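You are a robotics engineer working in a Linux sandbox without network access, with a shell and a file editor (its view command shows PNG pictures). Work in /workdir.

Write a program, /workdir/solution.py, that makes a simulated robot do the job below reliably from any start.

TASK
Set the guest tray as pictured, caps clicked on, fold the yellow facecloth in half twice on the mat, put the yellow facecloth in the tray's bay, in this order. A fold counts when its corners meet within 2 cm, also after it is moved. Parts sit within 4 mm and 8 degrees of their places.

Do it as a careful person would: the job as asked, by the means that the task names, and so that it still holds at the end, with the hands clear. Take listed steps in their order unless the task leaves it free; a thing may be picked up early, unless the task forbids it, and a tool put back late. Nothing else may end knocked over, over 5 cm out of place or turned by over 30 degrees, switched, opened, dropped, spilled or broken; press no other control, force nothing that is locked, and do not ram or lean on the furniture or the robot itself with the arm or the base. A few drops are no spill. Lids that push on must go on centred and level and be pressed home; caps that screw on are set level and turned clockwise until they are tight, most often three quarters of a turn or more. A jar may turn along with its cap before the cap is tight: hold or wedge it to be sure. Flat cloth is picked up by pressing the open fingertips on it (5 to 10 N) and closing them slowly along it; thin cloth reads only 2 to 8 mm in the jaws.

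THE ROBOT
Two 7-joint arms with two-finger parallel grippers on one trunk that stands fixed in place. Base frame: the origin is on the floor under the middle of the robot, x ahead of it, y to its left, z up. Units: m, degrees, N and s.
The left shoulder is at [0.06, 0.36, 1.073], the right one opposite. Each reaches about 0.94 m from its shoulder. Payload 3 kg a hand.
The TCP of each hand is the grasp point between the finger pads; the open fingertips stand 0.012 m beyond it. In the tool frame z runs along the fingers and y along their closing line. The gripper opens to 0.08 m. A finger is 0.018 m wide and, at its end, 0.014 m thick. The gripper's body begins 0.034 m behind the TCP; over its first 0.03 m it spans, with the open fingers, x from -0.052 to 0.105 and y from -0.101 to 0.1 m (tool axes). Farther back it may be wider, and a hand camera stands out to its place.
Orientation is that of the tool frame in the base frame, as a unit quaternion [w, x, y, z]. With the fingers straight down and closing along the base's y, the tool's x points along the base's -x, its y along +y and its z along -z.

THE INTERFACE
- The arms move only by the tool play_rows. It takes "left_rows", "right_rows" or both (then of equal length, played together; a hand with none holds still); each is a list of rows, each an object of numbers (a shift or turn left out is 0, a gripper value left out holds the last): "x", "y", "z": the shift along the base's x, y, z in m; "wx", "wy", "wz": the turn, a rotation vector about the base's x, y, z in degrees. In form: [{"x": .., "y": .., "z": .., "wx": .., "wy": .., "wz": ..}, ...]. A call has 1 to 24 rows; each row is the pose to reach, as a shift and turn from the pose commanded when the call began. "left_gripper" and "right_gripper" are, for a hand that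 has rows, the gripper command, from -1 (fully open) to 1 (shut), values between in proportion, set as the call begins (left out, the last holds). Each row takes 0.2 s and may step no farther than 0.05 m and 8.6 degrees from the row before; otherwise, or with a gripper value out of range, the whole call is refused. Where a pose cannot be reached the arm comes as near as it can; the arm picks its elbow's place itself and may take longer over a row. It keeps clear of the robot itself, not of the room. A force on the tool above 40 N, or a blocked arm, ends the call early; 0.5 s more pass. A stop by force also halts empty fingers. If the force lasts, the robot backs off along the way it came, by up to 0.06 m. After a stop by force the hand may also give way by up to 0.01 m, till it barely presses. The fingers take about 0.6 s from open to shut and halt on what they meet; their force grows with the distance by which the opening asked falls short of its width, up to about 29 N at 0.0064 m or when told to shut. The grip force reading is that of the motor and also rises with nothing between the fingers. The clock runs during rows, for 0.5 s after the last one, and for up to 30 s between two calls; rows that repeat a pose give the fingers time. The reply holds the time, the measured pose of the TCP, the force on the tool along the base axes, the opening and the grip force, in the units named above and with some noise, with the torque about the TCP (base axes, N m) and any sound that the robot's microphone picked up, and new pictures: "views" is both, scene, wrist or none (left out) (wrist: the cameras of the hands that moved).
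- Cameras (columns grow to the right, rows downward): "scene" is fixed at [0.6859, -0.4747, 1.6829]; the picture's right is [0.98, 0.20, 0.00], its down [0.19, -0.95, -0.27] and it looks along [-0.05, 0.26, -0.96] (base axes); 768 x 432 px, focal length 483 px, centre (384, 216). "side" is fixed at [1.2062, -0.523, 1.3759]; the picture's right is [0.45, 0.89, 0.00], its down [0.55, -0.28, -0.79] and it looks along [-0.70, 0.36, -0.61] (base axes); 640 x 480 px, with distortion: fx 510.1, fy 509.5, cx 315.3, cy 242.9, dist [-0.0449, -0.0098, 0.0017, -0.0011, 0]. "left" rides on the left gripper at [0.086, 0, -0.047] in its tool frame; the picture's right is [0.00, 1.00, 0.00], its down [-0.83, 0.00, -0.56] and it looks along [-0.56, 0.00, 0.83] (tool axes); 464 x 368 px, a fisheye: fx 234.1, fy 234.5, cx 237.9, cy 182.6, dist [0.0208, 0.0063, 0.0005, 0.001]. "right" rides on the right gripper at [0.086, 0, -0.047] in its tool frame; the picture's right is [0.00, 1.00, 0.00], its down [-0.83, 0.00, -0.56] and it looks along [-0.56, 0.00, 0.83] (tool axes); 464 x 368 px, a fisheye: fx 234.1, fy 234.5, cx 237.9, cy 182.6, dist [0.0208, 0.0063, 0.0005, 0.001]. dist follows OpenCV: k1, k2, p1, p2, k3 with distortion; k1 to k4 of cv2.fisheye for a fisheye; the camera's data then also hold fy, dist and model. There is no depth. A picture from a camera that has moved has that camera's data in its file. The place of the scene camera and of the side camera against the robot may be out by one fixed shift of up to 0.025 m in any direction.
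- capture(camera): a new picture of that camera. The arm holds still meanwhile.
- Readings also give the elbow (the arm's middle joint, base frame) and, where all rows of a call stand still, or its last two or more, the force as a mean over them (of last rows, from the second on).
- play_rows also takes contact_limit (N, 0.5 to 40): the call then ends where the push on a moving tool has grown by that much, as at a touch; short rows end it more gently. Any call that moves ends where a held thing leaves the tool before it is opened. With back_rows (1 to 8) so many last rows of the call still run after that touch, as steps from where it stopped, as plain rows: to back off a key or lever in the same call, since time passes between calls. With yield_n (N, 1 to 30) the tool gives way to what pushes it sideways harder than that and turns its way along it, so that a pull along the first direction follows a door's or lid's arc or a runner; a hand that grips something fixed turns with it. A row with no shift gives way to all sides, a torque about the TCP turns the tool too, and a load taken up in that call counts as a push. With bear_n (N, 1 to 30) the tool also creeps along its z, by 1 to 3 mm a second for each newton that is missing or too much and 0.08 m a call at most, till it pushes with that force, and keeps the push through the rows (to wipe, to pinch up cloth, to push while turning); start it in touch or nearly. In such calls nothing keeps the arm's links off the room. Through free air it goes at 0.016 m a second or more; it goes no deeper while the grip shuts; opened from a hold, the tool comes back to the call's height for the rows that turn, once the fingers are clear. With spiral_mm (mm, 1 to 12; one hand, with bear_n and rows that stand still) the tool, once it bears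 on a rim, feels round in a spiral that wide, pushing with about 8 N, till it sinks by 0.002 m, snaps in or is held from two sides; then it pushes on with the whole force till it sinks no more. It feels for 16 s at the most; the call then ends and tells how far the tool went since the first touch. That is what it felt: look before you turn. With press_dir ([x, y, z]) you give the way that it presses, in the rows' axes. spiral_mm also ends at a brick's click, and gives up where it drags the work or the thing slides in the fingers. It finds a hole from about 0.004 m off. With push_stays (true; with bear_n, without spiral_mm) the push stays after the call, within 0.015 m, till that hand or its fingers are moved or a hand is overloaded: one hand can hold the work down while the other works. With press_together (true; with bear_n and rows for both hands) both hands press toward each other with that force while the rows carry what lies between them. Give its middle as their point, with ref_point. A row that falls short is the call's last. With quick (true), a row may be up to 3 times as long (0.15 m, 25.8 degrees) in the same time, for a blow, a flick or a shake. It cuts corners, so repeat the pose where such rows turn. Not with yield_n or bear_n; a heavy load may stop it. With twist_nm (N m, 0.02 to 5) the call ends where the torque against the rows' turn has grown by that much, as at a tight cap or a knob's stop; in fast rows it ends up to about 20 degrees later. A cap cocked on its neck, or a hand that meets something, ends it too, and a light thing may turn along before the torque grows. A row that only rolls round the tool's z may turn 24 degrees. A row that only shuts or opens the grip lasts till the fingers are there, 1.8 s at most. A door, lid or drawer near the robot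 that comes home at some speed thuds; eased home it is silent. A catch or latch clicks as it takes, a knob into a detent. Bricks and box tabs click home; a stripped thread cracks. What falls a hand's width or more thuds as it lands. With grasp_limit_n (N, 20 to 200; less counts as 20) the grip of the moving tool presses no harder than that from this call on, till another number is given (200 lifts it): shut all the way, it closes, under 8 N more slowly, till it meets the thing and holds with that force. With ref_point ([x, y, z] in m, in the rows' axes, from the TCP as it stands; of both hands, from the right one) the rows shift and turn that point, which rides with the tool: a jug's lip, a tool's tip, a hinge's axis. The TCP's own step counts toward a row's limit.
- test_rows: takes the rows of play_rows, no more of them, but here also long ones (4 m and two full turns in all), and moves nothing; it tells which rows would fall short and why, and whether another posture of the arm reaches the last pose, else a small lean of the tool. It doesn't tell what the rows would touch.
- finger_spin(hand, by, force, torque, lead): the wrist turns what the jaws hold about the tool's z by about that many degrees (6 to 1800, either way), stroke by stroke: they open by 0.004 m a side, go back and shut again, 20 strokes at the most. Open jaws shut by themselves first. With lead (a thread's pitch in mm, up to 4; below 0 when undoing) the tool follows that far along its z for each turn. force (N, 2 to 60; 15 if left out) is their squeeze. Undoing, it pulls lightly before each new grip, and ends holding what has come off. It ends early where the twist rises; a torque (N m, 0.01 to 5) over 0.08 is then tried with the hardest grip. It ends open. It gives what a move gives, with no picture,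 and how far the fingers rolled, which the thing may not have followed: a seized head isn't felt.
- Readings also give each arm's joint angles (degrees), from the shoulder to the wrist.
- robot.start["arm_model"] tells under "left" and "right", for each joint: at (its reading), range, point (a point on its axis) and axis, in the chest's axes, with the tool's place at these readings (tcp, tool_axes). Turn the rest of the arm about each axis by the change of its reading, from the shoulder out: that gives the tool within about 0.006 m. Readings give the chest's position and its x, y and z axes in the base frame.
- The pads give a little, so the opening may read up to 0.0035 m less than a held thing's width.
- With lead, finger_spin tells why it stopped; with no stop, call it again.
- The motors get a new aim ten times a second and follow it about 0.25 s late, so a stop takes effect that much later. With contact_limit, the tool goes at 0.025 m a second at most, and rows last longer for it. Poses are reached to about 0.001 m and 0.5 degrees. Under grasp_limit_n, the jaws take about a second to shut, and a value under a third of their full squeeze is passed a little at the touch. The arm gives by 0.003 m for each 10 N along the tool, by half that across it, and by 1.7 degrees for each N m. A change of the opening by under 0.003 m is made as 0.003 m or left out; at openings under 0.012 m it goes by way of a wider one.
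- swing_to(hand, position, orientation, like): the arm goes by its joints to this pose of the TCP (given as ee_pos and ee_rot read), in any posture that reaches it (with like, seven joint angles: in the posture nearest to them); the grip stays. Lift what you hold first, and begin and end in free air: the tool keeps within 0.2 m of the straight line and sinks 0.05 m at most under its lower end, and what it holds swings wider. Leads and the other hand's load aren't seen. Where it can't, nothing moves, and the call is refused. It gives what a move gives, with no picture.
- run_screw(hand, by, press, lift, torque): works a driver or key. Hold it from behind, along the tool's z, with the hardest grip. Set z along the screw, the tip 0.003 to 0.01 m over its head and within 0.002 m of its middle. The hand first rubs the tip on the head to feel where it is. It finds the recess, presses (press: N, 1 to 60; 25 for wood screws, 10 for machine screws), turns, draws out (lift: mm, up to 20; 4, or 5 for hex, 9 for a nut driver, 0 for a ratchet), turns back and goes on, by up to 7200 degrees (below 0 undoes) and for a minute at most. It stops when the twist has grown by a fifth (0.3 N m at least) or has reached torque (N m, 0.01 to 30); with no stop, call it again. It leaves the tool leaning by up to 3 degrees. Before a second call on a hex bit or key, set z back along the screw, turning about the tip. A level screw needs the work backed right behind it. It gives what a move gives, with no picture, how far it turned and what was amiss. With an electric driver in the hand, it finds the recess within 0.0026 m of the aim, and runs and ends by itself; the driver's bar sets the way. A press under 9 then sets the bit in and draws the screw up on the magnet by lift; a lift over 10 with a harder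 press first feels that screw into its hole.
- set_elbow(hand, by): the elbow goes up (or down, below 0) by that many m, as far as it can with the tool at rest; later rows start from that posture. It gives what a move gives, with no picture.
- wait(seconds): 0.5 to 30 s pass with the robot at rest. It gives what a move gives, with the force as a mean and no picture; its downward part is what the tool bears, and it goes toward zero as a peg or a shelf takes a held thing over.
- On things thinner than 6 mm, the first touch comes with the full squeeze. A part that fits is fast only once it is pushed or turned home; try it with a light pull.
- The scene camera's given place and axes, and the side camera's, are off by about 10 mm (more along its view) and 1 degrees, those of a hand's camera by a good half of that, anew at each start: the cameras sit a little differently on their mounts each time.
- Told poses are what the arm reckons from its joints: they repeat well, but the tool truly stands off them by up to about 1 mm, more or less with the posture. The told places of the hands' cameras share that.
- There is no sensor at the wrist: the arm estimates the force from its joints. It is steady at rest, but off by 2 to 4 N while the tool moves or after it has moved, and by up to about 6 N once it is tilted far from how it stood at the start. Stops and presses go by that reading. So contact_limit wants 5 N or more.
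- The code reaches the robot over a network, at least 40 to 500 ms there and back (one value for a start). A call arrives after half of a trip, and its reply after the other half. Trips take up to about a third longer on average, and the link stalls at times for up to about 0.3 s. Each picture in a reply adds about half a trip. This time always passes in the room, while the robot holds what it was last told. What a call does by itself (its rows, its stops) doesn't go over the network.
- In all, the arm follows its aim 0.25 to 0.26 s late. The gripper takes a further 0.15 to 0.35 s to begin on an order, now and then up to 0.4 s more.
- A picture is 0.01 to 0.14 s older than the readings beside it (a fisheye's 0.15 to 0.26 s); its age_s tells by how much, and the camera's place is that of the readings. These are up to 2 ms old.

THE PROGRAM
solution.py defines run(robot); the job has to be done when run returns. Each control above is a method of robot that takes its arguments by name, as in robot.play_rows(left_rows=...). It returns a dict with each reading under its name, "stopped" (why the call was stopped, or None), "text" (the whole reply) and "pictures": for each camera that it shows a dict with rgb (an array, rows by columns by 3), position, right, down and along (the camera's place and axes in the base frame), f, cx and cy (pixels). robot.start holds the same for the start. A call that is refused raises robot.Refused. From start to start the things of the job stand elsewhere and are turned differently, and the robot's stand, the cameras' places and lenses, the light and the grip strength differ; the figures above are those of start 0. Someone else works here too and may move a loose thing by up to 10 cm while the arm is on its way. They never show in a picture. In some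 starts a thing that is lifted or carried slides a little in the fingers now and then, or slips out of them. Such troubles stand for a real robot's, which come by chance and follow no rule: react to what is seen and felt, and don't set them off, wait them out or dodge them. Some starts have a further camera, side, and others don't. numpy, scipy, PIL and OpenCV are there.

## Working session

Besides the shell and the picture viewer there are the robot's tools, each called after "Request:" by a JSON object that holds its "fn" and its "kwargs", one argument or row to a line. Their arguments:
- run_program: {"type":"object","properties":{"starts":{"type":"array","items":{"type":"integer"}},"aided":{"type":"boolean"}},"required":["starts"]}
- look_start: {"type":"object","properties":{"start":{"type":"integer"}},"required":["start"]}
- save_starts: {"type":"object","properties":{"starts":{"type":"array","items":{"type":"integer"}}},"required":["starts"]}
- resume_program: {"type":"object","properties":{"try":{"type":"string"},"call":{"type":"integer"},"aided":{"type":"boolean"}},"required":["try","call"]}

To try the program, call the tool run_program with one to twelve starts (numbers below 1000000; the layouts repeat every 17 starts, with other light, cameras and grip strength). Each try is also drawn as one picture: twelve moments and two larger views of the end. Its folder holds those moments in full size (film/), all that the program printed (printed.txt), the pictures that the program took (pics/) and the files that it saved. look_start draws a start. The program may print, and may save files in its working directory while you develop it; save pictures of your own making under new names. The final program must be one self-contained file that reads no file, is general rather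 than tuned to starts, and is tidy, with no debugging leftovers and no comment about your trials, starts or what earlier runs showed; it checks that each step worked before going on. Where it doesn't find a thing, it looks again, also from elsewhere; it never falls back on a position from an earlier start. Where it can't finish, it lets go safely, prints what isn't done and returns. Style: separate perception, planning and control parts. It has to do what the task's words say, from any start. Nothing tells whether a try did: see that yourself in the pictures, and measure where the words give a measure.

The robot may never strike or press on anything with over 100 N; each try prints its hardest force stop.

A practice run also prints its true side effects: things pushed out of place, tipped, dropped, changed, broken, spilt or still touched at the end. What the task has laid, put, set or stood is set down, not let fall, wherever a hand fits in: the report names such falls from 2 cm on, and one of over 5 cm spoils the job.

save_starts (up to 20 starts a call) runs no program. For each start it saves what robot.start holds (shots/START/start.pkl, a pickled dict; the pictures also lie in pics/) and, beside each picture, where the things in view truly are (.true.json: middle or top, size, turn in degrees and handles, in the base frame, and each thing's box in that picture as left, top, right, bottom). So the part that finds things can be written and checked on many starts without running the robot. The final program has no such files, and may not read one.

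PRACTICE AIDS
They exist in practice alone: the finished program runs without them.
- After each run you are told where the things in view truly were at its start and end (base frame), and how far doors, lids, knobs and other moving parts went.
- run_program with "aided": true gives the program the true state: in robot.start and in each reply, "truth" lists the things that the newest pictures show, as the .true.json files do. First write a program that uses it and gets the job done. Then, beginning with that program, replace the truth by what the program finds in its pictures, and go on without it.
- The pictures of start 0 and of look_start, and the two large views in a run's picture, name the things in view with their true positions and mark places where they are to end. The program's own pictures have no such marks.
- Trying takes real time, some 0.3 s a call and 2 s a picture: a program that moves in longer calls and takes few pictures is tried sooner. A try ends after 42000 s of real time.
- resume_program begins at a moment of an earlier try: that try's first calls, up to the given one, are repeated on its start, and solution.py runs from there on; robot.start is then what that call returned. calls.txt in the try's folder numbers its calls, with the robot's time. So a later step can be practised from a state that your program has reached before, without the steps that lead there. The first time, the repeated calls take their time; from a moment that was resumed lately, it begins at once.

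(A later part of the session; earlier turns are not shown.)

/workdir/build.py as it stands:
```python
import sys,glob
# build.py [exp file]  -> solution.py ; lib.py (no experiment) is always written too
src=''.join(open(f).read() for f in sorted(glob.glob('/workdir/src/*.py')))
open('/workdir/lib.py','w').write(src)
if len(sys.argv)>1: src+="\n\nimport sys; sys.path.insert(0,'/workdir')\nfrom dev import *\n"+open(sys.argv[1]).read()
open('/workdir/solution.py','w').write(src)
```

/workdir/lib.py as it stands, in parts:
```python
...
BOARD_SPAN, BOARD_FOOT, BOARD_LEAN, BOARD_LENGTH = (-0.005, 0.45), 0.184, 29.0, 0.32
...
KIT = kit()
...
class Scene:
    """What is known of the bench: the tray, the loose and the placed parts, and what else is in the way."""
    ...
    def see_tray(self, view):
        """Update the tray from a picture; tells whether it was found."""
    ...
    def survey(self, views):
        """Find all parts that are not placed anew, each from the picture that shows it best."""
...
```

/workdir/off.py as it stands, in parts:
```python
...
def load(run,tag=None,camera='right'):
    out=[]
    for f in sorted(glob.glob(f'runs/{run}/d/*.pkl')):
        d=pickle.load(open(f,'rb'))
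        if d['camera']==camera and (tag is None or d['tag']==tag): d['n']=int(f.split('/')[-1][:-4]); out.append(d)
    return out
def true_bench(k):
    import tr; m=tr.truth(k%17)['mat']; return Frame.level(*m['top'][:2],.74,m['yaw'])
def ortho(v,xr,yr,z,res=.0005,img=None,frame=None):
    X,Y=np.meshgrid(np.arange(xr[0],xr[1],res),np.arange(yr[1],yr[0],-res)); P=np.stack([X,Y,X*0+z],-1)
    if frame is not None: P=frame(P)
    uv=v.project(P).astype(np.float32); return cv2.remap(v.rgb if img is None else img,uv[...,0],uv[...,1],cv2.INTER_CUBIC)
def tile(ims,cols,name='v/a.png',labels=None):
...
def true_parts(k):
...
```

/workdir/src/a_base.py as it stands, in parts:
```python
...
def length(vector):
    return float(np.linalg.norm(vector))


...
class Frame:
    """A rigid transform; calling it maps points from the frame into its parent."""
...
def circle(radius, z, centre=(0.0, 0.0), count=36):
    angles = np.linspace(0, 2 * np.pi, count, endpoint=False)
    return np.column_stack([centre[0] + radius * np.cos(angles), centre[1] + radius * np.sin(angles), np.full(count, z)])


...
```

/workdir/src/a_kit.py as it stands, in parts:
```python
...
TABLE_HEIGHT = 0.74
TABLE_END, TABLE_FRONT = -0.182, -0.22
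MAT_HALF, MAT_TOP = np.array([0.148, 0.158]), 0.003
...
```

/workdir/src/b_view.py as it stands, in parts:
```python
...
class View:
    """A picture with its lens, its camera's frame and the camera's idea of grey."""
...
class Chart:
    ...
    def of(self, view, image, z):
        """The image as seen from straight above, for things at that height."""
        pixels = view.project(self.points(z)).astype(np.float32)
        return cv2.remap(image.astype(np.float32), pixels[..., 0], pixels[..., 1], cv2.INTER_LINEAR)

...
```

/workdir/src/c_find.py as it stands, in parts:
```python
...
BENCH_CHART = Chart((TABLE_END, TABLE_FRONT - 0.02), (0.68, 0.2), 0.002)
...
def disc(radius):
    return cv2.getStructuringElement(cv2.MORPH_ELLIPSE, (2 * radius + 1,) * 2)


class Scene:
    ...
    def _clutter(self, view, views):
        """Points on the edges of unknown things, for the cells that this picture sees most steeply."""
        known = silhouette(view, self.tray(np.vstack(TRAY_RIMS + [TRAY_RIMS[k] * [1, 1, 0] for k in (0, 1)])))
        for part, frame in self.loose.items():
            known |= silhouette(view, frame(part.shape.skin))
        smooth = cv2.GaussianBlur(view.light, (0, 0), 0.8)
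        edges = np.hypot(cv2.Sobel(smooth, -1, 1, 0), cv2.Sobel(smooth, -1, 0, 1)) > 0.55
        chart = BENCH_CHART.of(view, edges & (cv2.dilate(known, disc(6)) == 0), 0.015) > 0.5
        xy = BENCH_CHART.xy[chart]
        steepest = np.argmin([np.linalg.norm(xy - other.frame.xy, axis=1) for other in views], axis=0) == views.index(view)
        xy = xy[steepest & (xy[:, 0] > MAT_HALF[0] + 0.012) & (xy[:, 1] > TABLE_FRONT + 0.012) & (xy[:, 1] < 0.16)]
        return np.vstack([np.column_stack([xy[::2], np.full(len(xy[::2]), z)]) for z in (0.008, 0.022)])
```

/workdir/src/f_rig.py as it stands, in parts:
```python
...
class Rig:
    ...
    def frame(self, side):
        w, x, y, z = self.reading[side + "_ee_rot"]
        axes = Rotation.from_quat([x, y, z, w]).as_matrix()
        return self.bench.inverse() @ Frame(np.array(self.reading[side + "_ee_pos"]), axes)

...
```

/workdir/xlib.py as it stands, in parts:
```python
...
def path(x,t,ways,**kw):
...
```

View /workdir/start0/pics/000_scene.png

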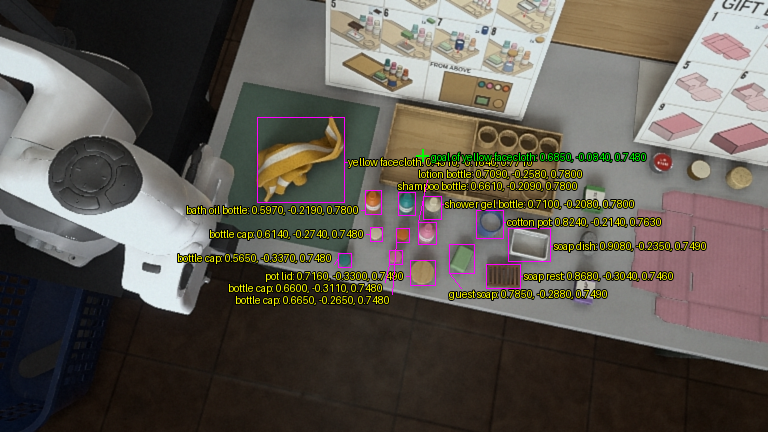

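View /workdir/start0/pics/000_side.png

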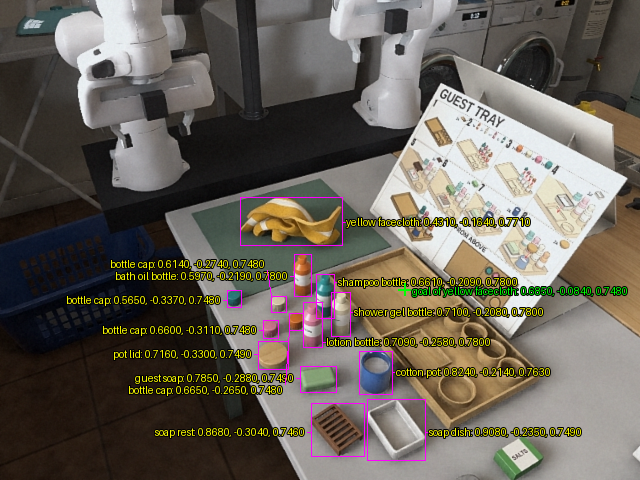

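```bash
cd /workdir && cat /tmp/t13.py; echo ------; cat /tmp/t8.py; ls runs; cat runs/011_start15/log.txt | cut -c1-220; python -c "
import json
d=json.load(open('shots/0/pics/000_scene.true.json'))
for t in d['things']: print(t)
print([k for k in d])
"
```

```text
import sys; sys.path.insert(0,'/workdir')
from off import *
import time
def sim(k):
    b=true_bench(k); sc=Scene(); sc.loose=true_parts(k); sc.tray=Frame.level(-.088,.08,.003,0)
    sc.clutter=np.vstack([resample(rectangle(hx,hy,z,(.598,y)),.004) for z in(.008,.022) for hx,hy,y in((.019,.026,.045),(.018,.027,-.05),(.019,.026,-.14))])
    pl=Planner(sc,Arm(b.local([.06,-.36,1.073]))); out=[]
    for p in KIT:
        for n in range(6):
            m=pl.into_place(p) or pl.aside(p) or pl.unblock(p)
            if not m: out.append('FAIL '+p.name); sc.loose.pop(p); break
            m=m[0]; hp=m.grasp.on(sc.loose[m.part])
            if m.final:
                sc.loose.pop(p); sc.placed.append(p); out.append('%.0f'%wrap(m.grasp.on(m.goal)[3])); break
            out.append('[%s p%d s%d w%d st%.0f ->%d,%d]'%(m.part.name,m.grasp.pose[4],m.grasp.skew,m.grasp.width*1000,pl.arm.stretch(hp)*1000,*m.goal.xy*1000)); sc.loose[m.part]=m.goal
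    return out
for k in range(17):
    t=time.time(); print(k,' '.join(sim(k)),round(time.time()-t,1))
------
import sys; sys.path.insert(0,'/workdir')
from off import *
C=pickle.load(open('/tmp/C3.pkl','rb')); S={}
for k in (8,1,3,13,15):
    b=true_bench(k); T=true_parts(k)
    V=[View(d['picture'],b,*C[k]) for d in load(f'011_start{k}') if d['tag'] not in('cal','tray','wall')]
    for p in KIT:
        for v in V:
            R=search_part(v,p,lambda xy:0.)
            good=[(s,f) for s,f in R if length(f.xy-T[p].xy)<.008]; bad=max([s for s,f in R if length(f.xy-T[p].xy)>=.008]+[0])
            near=v.shows(T[p].origin,25) and length(T[p].xy-v.frame.xy)<.6*v.frame.origin[2]+.02
            S.setdefault(p.name,[[],[],[]])[1].append(bad)
            if near: S[p.name][0].append(good[0][0] if good else 0); S[p.name][2]+=[length(good[0][1].xy-T[p].xy)*1000] if good else []
for n,(g,b,e) in S.items(): print(f'{n:14s} good',np.percentile(g,[0,10,50]),'bad',np.sort(b)[-4:],'err',np.percentile(e,[50,90,100]))
002_start0
003_start13
004_start13
005_start12
005_start13
005_start16
005_start9
006_start2
006_start5
007_start10
007_start4
008_start12
009_start12
010_start12
011_start1
011_start13
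011_start15
011_start3
011_start8
 #1 n=10 t=3.4  l [0.3004, 0.3993, 1.0998] F[-1.1, -0.4, 0.3] w80.0 g0  
 #2 n=1 t=4.3  r [0.4017, -0.3505, 1.0399] F[0.9, 0.2, -0.2] w80.0 g0  
 #3 n=10 t=7.0  r [0.4424, -0.2002, 0.9163] F[1.5, 2.0, -0.3] w80.0 g0  
 #4 capture right cal
 #5 n=15 t=11.0  r [0.3938, -0.2071, 0.9191] F[2.8, 0.0, -0.7] w80.0 g0  
 #6 capture right cal
 #7 n=15 t=15.0  r [0.3871, -0.1506, 0.9526] F[0.5, -0.9, -1.4] w80.0 g0  
 #8 capture right cal
 #9 n=13 t=18.6  r [0.4117, -0.1858, 0.9067] F[-0.3, 0.8, -2.5] w80.0 g0  
 #10 capture right cal
 #11 capture scene scene
 #12 test every row is in reach
 #13 n=6 t=21.3  r [0.532, -0.2623, 0.9227] F[-2.2, -0.8, -1.3] w80.0 g0  
 #14 capture right survey
 #15 test every row is in reach
 #16 n=5 t=23.5  r [0.6702, -0.2615, 0.9228] F[-1.8, -0.3, -2.7] w80.0 g0  
 #17 capture right survey
 #18 test every row is in reach
 #19 n=5 t=25.7  r [0.8216, -0.2606, 0.9229] F[-1.7, 0.6, -2.6] w80.0 g0  
 #20 capture right survey
 #21 test every row is in reach
 #22 n=15 t=29.9  r [0.7998, -0.2664, 0.9343] F[1.7, 0.6, -2.2] w80.0 g0  
 #23 n=14 t=33.4  r [0.7816, -0.2719, 0.943] F[1.6, 0.8, -2.0] w80.0 g0  
 #24 capture right survey2
 #25 test every row is in reach
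 #26 n=5 t=35.6  r [0.6311, -0.2736, 0.9427] F[0.7, 0.0, -1.8] w80.0 g0  
 #27 capture right survey2
 #28 test every row is in reach
 #29 n=5 t=37.7  r [0.4919, -0.2758, 0.9435] F[1.3, -1.1, -1.4] w80.0 g0  
 #30 capture right survey2
 #31 n=3 t=39.4 {'right_gripper': -1.0} r [0.4422, -0.2043, 0.8902] F[0.5, -0.2, 0.6] w80.0 g0  
 #32 n=5 t=41.1  r [0.4443, -0.2019, 0.7649] F[-3.7, 4.3, 21.7] w80.0 g0  
 #33 n=5 t=43.7 {'right_gripper': 0.7} r [0.4453, -0.2001, 0.7658] F[0.3, 9.8, 19.9] w19.0 g19  
 #34 n=8 t=46.2  r [0.3752, -0.279, 0.7699] F[0.6, 0.9, 7.8] w16.0 g13 STOP stopped in row 8 (right hand): the force on the tool passed its limit at 46 N (the readings are from after the stop); the commanded pose is now 
 #35 n=4 t=49.4 {'right_gripper': -0.5} r [0.3749, -0.2793, 0.7711] F[1.8, 0.4, 1.1] w59.2 g0  stops so far: 1, the hardest at 46 N
 #36 n=3 t=50.6  r [0.3755, -0.2733, 0.8853] F[1.3, 0.3, -2.4] w59.5 g0  stops so far: 1, the hardest at 46 N
 #37 n=14 t=54.1 {'right_gripper': 0.25} r [0.5972, -0.084, 0.8597] F[-0.8, 0.8, -0.7] w29.5 g0  stops so far: 1, the hardest at 46 N
 #38 capture right wall
 #39 n=4 t=55.9  r [0.5974, -0.0839, 0.7637] F[0.3, -0.1, -0.3] w29.5 g0  stops so far: 1, the hardest at 46 N
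 #40 n=5 t=58.0 {'right_gripper': 1.0} r [0.5976, -0.0841, 0.7637] F[3.0, -0.7, -0.9] w4.0 g23  stops so far: 1, the hardest at 46 N
 #41 n=3 t=59.3  r [0.596, -0.0841, 0.7831] F[2.4, -0.5, -5.9] w4.0 g23  stops so far: 1, the hardest at 46 N
 #42 n=16 t=60.6  r [0.5264, -0.0837, 0.7844] F[1.8, 1.1, -1.9] w0.0 g18 STOP stopped in row 4 (right hand): the held thing left the tool; the commanded pose is now the measured one stops so far: 1, the hardest at 46 N |
 #43 n=12 t=63.7  r [0.4068, -0.0841, 0.7767] F[1.4, 0.0, -2.0] w0.0 g18  stops so far: 1, the hardest at 46 N
 #44 n=12 t=66.7  r [0.287, -0.0846, 0.7675] F[0.6, 0.6, -2.3] w0.0 g18  stops so far: 1, the hardest at 46 N
 #45 n=3 t=68.6 {'right_gripper': 0.25} r [0.2871, -0.0844, 0.7675] F[0.3, -0.1, -1.8] w30.0 g0  stops so far: 1, the hardest at 46 N
 #46 n=4 t=70.1  r [0.2867, -0.0836, 0.8897] F[1.2, 0.6, -1.2] w30.0 g0  stops so far: 1, the hardest at 46 N
 #47 test every row is in reach
 #48 n=8 t=72.7  r [0.5502, -0.0624, 0.8212] F[0.9, -0.7, -0.5] w30.0 g0  stops so far: 1, the hardest at 46 N
 #49 capture right tray
[0.245 0.08  0.008] 0.0
 #50 test every row is in reach
 #51 n=9 t=75.6  r [0.5809, -0.0622, 0.853] F[3.4, 0.4, -1.8] w30.0 g0  stops so far: 1, the hardest at 46 N
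 #52 capture right tray
[0.245 0.08  0.008] 0.0
 #53 test every row is in reach
 #54 n=10 t=78.8  r [0.5691, -0.0947, 0.8231] F[3.4, 1.2, -0.8] w30.0 g0  stops so far: 1, the hardest at 46 N
 #55 capture right tray
[0.245 0.08  0.008] 0.0
 #56 test every row is in reach
 #57 n=20 t=84.0  r [0.5374, -0.0792, 0.8461] F[-0.7, 0.4, -3.0] w30.0 g0  stops so far: 1, the hardest at 46 N
 #58 capture right tray
[0.245 0.08  0.008] 0.0
 #59 test every row is in reach
 #60 n=10 t=87.2  r [0.5496, -0.1443, 0.8929] F[0.6, 0.9, 0.7] w30.0 g0  stops so far: 1, the hardest at 46 N
 #61 capture right tray
[0.245 0.08  0.008] 0.0
 #62 capture scene scene
 #63 test every row is in reach
 #64 n=15 t=91.7 {'right_gripper': -0.25} r [0.5425, -0.3506, 0.8798] F[-0.4, 1.7, -3.2] w50.0 g0  stops so far: 1, the hardest at 46 N
 #65 capture right shampoo bottle
 #66 test every row is in reach
 #67 n=8 t=94.5 {'right_gripper': -0.25} r [0.7078, -0.2468, 0.8799] F[1.6, 1.7, -2.0] w50.0 g0  stops so far: 1, the hardest at 46 N
 #68 capture right lotion bottle
 #69 test every row is in reach
 #70 n=5 t=96.8 {'right_gripper': -0.25} r [0.7616, -0.2472, 0.88] F[0.2, -0.3, -1.8] w50.0 g0  stops so far: 1, the hardest at 46 N
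 #71 capture right shower gel bottle
 #72 test every row is in reach
 #73 n=8 t=99.7 {'right_gripper': -0.25} r [0.5933, -0.2051, 0.8803] F[-0.2, 1.0, -0.9] w50.0 g0  stops so far: 1, the hardest at 46 N
 #74 capture right bath oil bottle
 #75 test every row is in reach
 #76 n=8 t=102.5 {'right_gripper': -0.25} r [0.7524, -0.3211, 0.8796] F[1.2, 1.6, -1.4] w50.0 g0  stops so far: 1, the hardest at 46 N
 #77 capture right pot lid
 #78 test right hand would fall short: row 5, 6 (row 5: joint 7 at its end (1 is at the shoulder); short by 0.001 m and 8.0 degrees; another posture of the arm 
 #79 test every row is in reach
 #80 n=16 t=107.1 {'right_gripper': -0.25} r [0.7532, -0.3259, 0.9001] F[1.4, -0.3, -1.7] w50.0 g0  stops so far: 1, the hardest at 46 N
 #81 n=15 t=110.8  r [0.7538, -0.3301, 0.8707] F[-2.4, 0.4, -1.2] w50.0 g0  stops so far: 1, the hardest at 46 N
 #82 capture right guest soap
 #83 test every row is in reach
 #84 n=6 t=113.2 {'right_gripper': -0.25} r [0.8378, -0.3148, 0.8697] F[-2.3, -0.6, -3.1] w50.0 g0  stops so far: 1, the hardest at 46 N
 #85 capture right soap rest
 #86 test every row is in reach
 #87 n=5 t=115.4 {'right_gripper': -0.25} r [0.8673, -0.2439, 0.87] F[-0.8, 1.6, -1.6] w50.0 g0  stops so far: 1, the hardest at 46 N
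 #88 capture right soap dish
soap rest 0.8484161714630385
0 -25
 #89 test every row is in reach
0 -35
 #90 test every row is in reach
0 -45
 #91 test every row is in reach
0.02 -25
 #92 test every row is in reach
0.02 -35
 #93 test every row is in reach
0.02 -45
 #94 test every row is in reach
soap dish 0.8860050789922144
0 -25
 #95 test right hand would fall short: row 1, 2 (row 1: the arm is stretched; short by 0.008 m and 1.0 degrees; no clear posture reaches the last pose from here
0 -35
 #96 test right hand would fall short: row 2 (row 2: the arm is stretched; short by 0.007 m and 0.0 degrees; no clear posture reaches the last pose from here)
0 -45
 #97 test every row is in reach
0.02 -25
 #98 test every row is in reach
0.02 -35
 #99 test every row is in reach
0.02 -45
 #100 test every row is in reach
 #101 n=20 t=122.7 {'right_gripper': 0.25} r [0.2869, -0.0849, 0.9193] F[-0.7, 0.1, -2.1] w30.0 g0  stops so far: 1, the hardest at 46 N
 #102 n=6 t=124.6  r [0.287, -0.0833, 0.7676] F[0.6, 0.9, -3.3] w30.0 g0  stops so far: 1, the hardest at 46 N
 #103 n=5 t=126.7 {'right_gripper': 1.0} r [0.2871, -0.0829, 0.7675] F[0.6, 1.0, -3.3] w0.0 g18  stops so far: 1, the hardest at 46 N
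 #104 n=2 t=127.8  r [0.2872, -0.0841, 0.7842] F[2.0, 0.7, -2.9] w0.0 g18  stops so far: 1, the hardest at 46 N
 #105 n=16 t=131.7  r [0.5966, -0.0841, 0.7837] F[0.0, 0.1, -1.4] w0.0 g18  stops so far: 1, the hardest at 46 N
 #106 n=2 t=132.8  r [0.5972, -0.0843, 0.7645] F[1.5, 0.6, -1.1] w0.0 g18  stops so far: 1, the hardest at 46 N
 #107 n=3 t=134.4 {'right_gripper': 0.25} r [0.5985, -0.0845, 0.765] F[4.3, -0.1, -1.2] w29.3 g0  stops so far: 1, the hardest at 46 N
 #108 n=5 t=136.1  r [0.5952, -0.0832, 0.8895] F[1.9, 2.4, 0.5] w30.0 g0  stops so far: 1, the hardest at 46 N
 #109 capture right wall
{'name': 'soap dish', 'centre': [0.908, -0.235, 0.749], 'size': [0.07, 0.05, 0.019], 'yaw': -1.0, 'tilt': 0, 'foot_top_z': [0.74, 0.759], 'box': [508, 228, 550, 261]}
{'name': 'soap rest', 'centre': [0.868, -0.304, 0.746], 'size': [0.062, 0.042, 0.012], 'yaw': 9.0, 'tilt': 0, 'foot_top_z': [0.74, 0.752], 'box': [486, 264, 520, 288]}
{'name': 'guest soap', 'centre': [0.785, -0.288, 0.749], 'size': [0.05, 0.032, 0.018], 'yaw': 75.0, 'tilt': 0, 'foot_top_z': [0.74, 0.758], 'box': [449, 244, 474, 273]}
{'name': 'cotton pot', 'centre': [0.824, -0.214, 0.763], 'size': [0.044, 0.044, 0.046], 'yaw': -2.0, 'tilt': 0, 'foot_top_z': [0.74, 0.786], 'box': [476, 210, 503, 238]}
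{'name': 'pot lid', 'centre': [0.716, -0.33, 0.749], 'size': [0.046, 0.046, 0.018], 'yaw': -91.0, 'tilt': 0, 'foot_top_z': [0.74, 0.758], 'box': [410, 260, 435, 285]}
{'name': 'shampoo bottle', 'centre': [0.661, -0.209, 0.78], 'size': [0.03, 0.03, 0.08], 'yaw': 4.0, 'tilt': 0, 'foot_top_z': [0.74, 0.82], 'box': [398, 192, 415, 215]}
{'name': 'lotion bottle', 'centre': [0.709, -0.258, 0.78], 'size': [0.03, 0.03, 0.08], 'yaw': 7.0, 'tilt': 0, 'foot_top_z': [0.74, 0.82], 'box': [418, 222, 436, 244]}
{'name': 'shower gel bottle', 'centre': [0.71, -0.208, 0.78], 'size': [0.03, 0.03, 0.08], 'yaw': 11.0, 'tilt': 0, 'foot_top_z': [0.74, 0.82], 'box': [423, 196, 441, 219]}
{'name': 'bath oil bottle', 'centre': [0.597, -0.219, 0.78], 'size': [0.03, 0.03, 0.08], 'yaw': -13.0, 'tilt': 0, 'foot_top_z': [0.74, 0.82], 'box': [365, 190, 381, 214]}
{'name': 'bottle cap', 'centre': [0.565, -0.337, 0.748], 'size': [0.024, 0.024, 0.017], 'yaw': 169.0, 'tilt': 0, 'foot_top_z': [0.74, 0.757], 'box': [338, 253, 351, 267]}
{'name': 'bottle cap', 'centre': [0.66, -0.311, 0.748], 'size': [0.024, 0.024, 0.017], 'yaw': 43.0, 'tilt': 0, 'foot_top_z': [0.74, 0.757], 'box': [389, 250, 402, 264]}
{'name': 'bottle cap', 'centre': [0.614, -0.274, 0.748], 'size': [0.024, 0.024, 0.017], 'yaw': -103.0, 'tilt': 0, 'foot_top_z': [0.74, 0.757], 'box': [370, 227, 382, 241]}
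{'name': 'bottle cap', 'centre': [0.665, -0.265, 0.748], 'size': [0.024, 0.024, 0.017], 'yaw': 0.0, 'tilt': 0, 'foot_top_z': [0.74, 0.757], 'box': [396, 228, 409, 242]}
{'name': 'yellow facecloth', 'centre': [0.431, -0.164, 0.771], 'corners': [[0.484, -0.079, 0.812], [0.349, -0.158, 0.754], [0.386, -0.255, 0.753], [0.514, -0.118, 0.78]], 'top_z': 0.812, 'own_corners': [[0.386, -0.255, 0.753], [0.436, -0.189, 0.746], [0.484, -0.079, 0.812], [0.371, -0.232, 0.766]], 'lies_open': 0.22, 'box': [257, 117, 344, 202]}
{'name': 'mat', 'top': [0.415, -0.164, 0.743], 'size': [0.296, 0.316], 'yaw': 0.0}
{'name': "tray's bay", 'top': [0.685, -0.084, 0.748], 'size': [0.16, 0.16], 'yaw': 0.0}
['time_s', 'things']
```

```bash
cd /workdir && cat > /tmp/t20.py <<'E'
import sys; sys.path.insert(0,'/workdir')
from off import *
ims=[]
for k in range(17):
    s=pickle.load(open(f'shots/{k}/start.pkl','rb')); b=true_bench(k)
    v=View(s['pictures']['side' if 'side' in s['pictures'] else 'scene'],b)
    f=Frame(np.array([0,BOARD_FOOT,0]),Rotation.from_euler('x',90-BOARD_LEAN,degrees=True).as_matrix())
    ims.append(ortho(v,(0.12,.45),(-.02,.16),0,res=.001,frame=f))
tile(ims,5,labels=list(range(17)))
E
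python /tmp/t20.py
```

```text
(no output)
```

View /workdir/v/a.png

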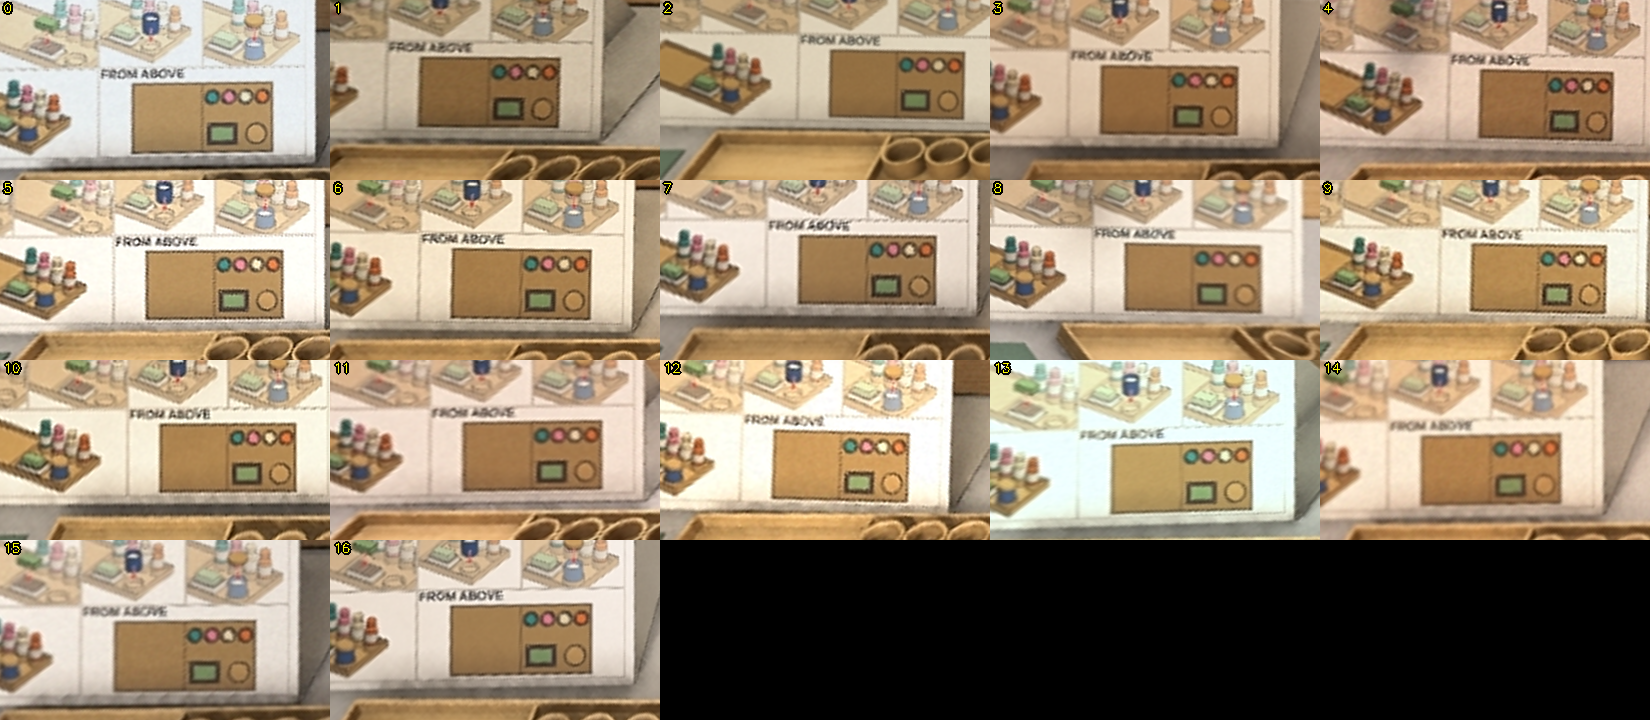

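```bash
cd /workdir && python build.py && cat > /tmp/t21.py <<'E'
import sys; sys.path.insert(0,'/workdir')
from off import *
import time
C=pickle.load(open('/tmp/C3.pkl','rb')); ims=[]
for k in (8,1,3,13,15):
    b=true_bench(k); T=true_parts(k)
    V=[View(d['picture'],b,*C[k]) for d in load(f'011_start{k}','survey')]
    sc=Scene(); t=time.time(); ok=sc.see_tray(V[1]); sc.survey(V)
    print(k,ok,sc.tray.origin*1000,round(sc.tray.yaw,2),'%.1fs'%(time.time()-t),[round(length(sc.loose[p].xy-T[p].xy)*1000,1) if p in sc.loose else p.name for p in KIT],len(sc.clutter))
    im=ortho(V[2],(0,.7),(-.25,.2),.015,.001)//2+ortho(V[1],(0,.7),(-.25,.2),.015,.001)//2
    for x,y,z in sc.clutter: cv2.circle(im,(int(x*1000),int((.2-y)*1000)),1,(255,0,0),-1)
    ims.append(im)
tile(ims,2)
E
python /tmp/t21.py
```

```text
8 True [272.03  79.76   0.  ] -0.4 2.5s [1.5, 2.7, 1.1, 1.6, 0.9, 1.0, 1.7, 1.4, 2.5, 1.5, 0.3, 1.2, 0.4] 1488
1 True [269.16  79.13   0.  ] 0.09 2.4s [0.9, 1.2, 1.1, 1.3, 0.8, 0.4, 1.4, 0.3, 1.0, 0.7, 1.4, 0.3, 0.7] 1934
3 True [271.08  79.12   0.  ] -0.02 2.5s [2.2, 1.9, 1.9, 1.4, 0.3, 1.1, 0.4, 0.5, 1.6, 1.2, 1.1, 0.1, 0.2] 1704
13 True [269.    81.02   0.  ] 0.68 2.5s [1.3, 1.7, 2.1, 1.8, 2.3, 1.7, 1.8, 2.3, 0.6, 2.2, 1.2, 2.8, 1.3] 1422
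15 True [269.2   78.01   0.  ] -0.29 2.4s [0.7, 1.1, 2.6, 2.3, 2.2, 1.9, 1.7, 2.0, 2.3, 1.6, 1.2, 0.6, 1.6] 1692
```

View /workdir/v/a.png

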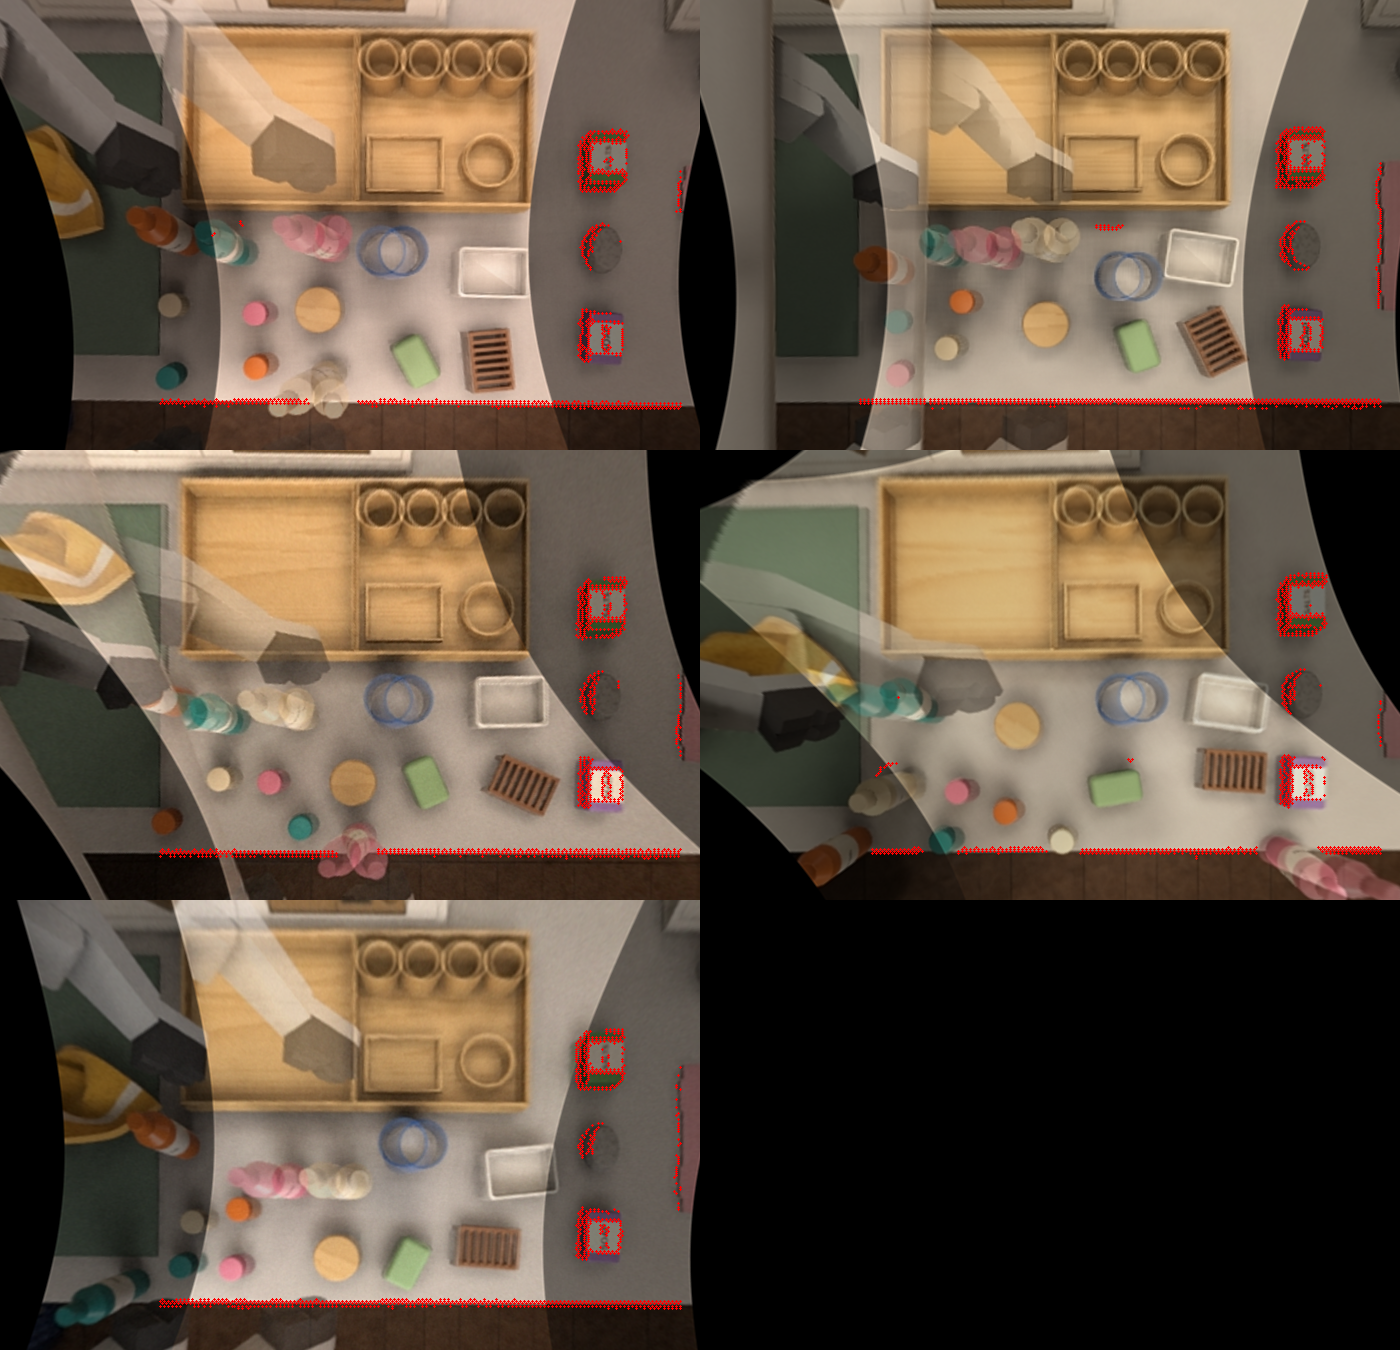

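```bash
cd /workdir && python - <<'E'
import re
s=open('src/c_find.py').read()
old=s[s.index("        chart = BENCH_CHART.of(view, edges &"):]
new='''        chart = BENCH_CHART.of(view, edges & (cv2.dilate(known, disc(6)) == 0), 0.015) > 0.5
        chart = cv2.morphologyEx(cv2.morphologyEx(chart.astype(np.uint8), cv2.MORPH_CLOSE, disc(6)), cv2.MORPH_OPEN, disc(3))
        xy = BENCH_CHART.xy[chart > 0]
        steepest = np.argmin([np.linalg.norm(xy - other.frame.xy, axis=1) for other in views], axis=0) == views.index(view)
        xy = xy[steepest & (xy[:, 0] > MAT_HALF[0] + 0.03) & (xy[:, 1] > TABLE_FRONT + 0.015) & (xy[:, 1] < 0.16)]
        return np.vstack([np.column_stack([xy[::3], np.full(len(xy[::3]), z)]) for z in (0.008, 0.022)])
'''
open('src/c_find.py','w').write(s.replace(old,new))
s=open('src/a_kit.py').read().replace("-0.182, -0.22","-0.182, -0.208"); open('src/a_kit.py','w').write(s)
E
python build.py && python /tmp/t21.py; grep -h -i "sound\|click\|thud\|heard" runs/*/log.txt runs/*/printed.txt runs/*/calls.txt | cut -c1-300 | head; python -c "
import pickle
s=pickle.load(open('shots/0/start.pkl','rb')); print([k for k in s]); print(s['text'][:1500])"
```

```text
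8 True [272.03  79.76   0.  ] -0.4 2.3s [1.5, 2.7, 1.1, 1.6, 0.9, 1.0, 1.7, 1.4, 2.5, 1.5, 0.3, 1.2, 0.4] 846
1 True [269.16  79.13   0.  ] 0.09 2.3s [0.9, 1.2, 1.1, 1.3, 0.8, 0.4, 1.4, 0.3, 1.0, 0.7, 1.4, 0.3, 0.7] 914
3 True [271.08  79.12   0.  ] -0.02 2.3s [2.2, 1.9, 1.9, 1.4, 0.3, 1.1, 0.4, 0.5, 1.6, 1.2, 1.1, 0.1, 0.2] 902
13 True [269.    81.02   0.  ] 0.68 2.3s [1.3, 1.7, 2.1, 1.8, 2.3, 1.7, 1.8, 2.3, 0.6, 2.2, 1.2, 2.8, 1.3] 846
15 True [269.2   78.01   0.  ] -0.29 2.3s [0.7, 1.1, 2.6, 2.3, 2.2, 1.9, 1.7, 2.0, 2.3, 1.6, 1.2, 0.6, 1.6] 932
['stopped', 'text', 'clock', 'left_ee_pos', 'left_ee_rot', 'left_force', 'left_ft_torque', 'left_gripper_width', 'left_finger_force', 'left_joint angles', 'left_elbow', 'right_ee_pos', 'right_ee_rot', 'right_force', 'right_ft_torque', 'right_gripper_width', 'right_finger_force', 'right_joint angles', 'right_elbow', 'chest position', 'chest axes', 'pictures', 'arm_model']
clock: 0.0
left_ee_pos: [0.4084, 0.0426, 1.0772]
left_ee_rot: [0.0, 0.0, 1.0, 0.0]
left_force: [0.0, 0.0, 0.0]
left_ft_torque: [0.0, 0.0, 0.0]
left_gripper_width: 0.08
left_finger_force: 0.2
left_joint angles: [35.4, -13.3, 6.6, 132.4, 1.7, 60.8, 40.9]
left_elbow: [0.0601, 0.3481, 1.399]
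right_ee_pos: [0.4109, -0.3873, 1.0078]
right_ee_rot: [0.0, 0.0, 1.0, 0.0]
right_force: [0.0, 0.0, 0.0]
right_ft_torque: [0.0, 0.0, 0.0]
right_gripper_width: 0.08
right_finger_force: 0.0
right_joint angles: [-7.0, -30.5, 2.7, 158.6, 1.7, 51.9, -5.9]
right_elbow: [-0.0279, -0.3451, 1.387]
chest position: [-0.0001, 0.0001, 1.0731]
chest axes: [[1.0, 0.0, 0.0], [0.0, 1.0, 0.0], [0.0, 0.0, 1.0]]
```

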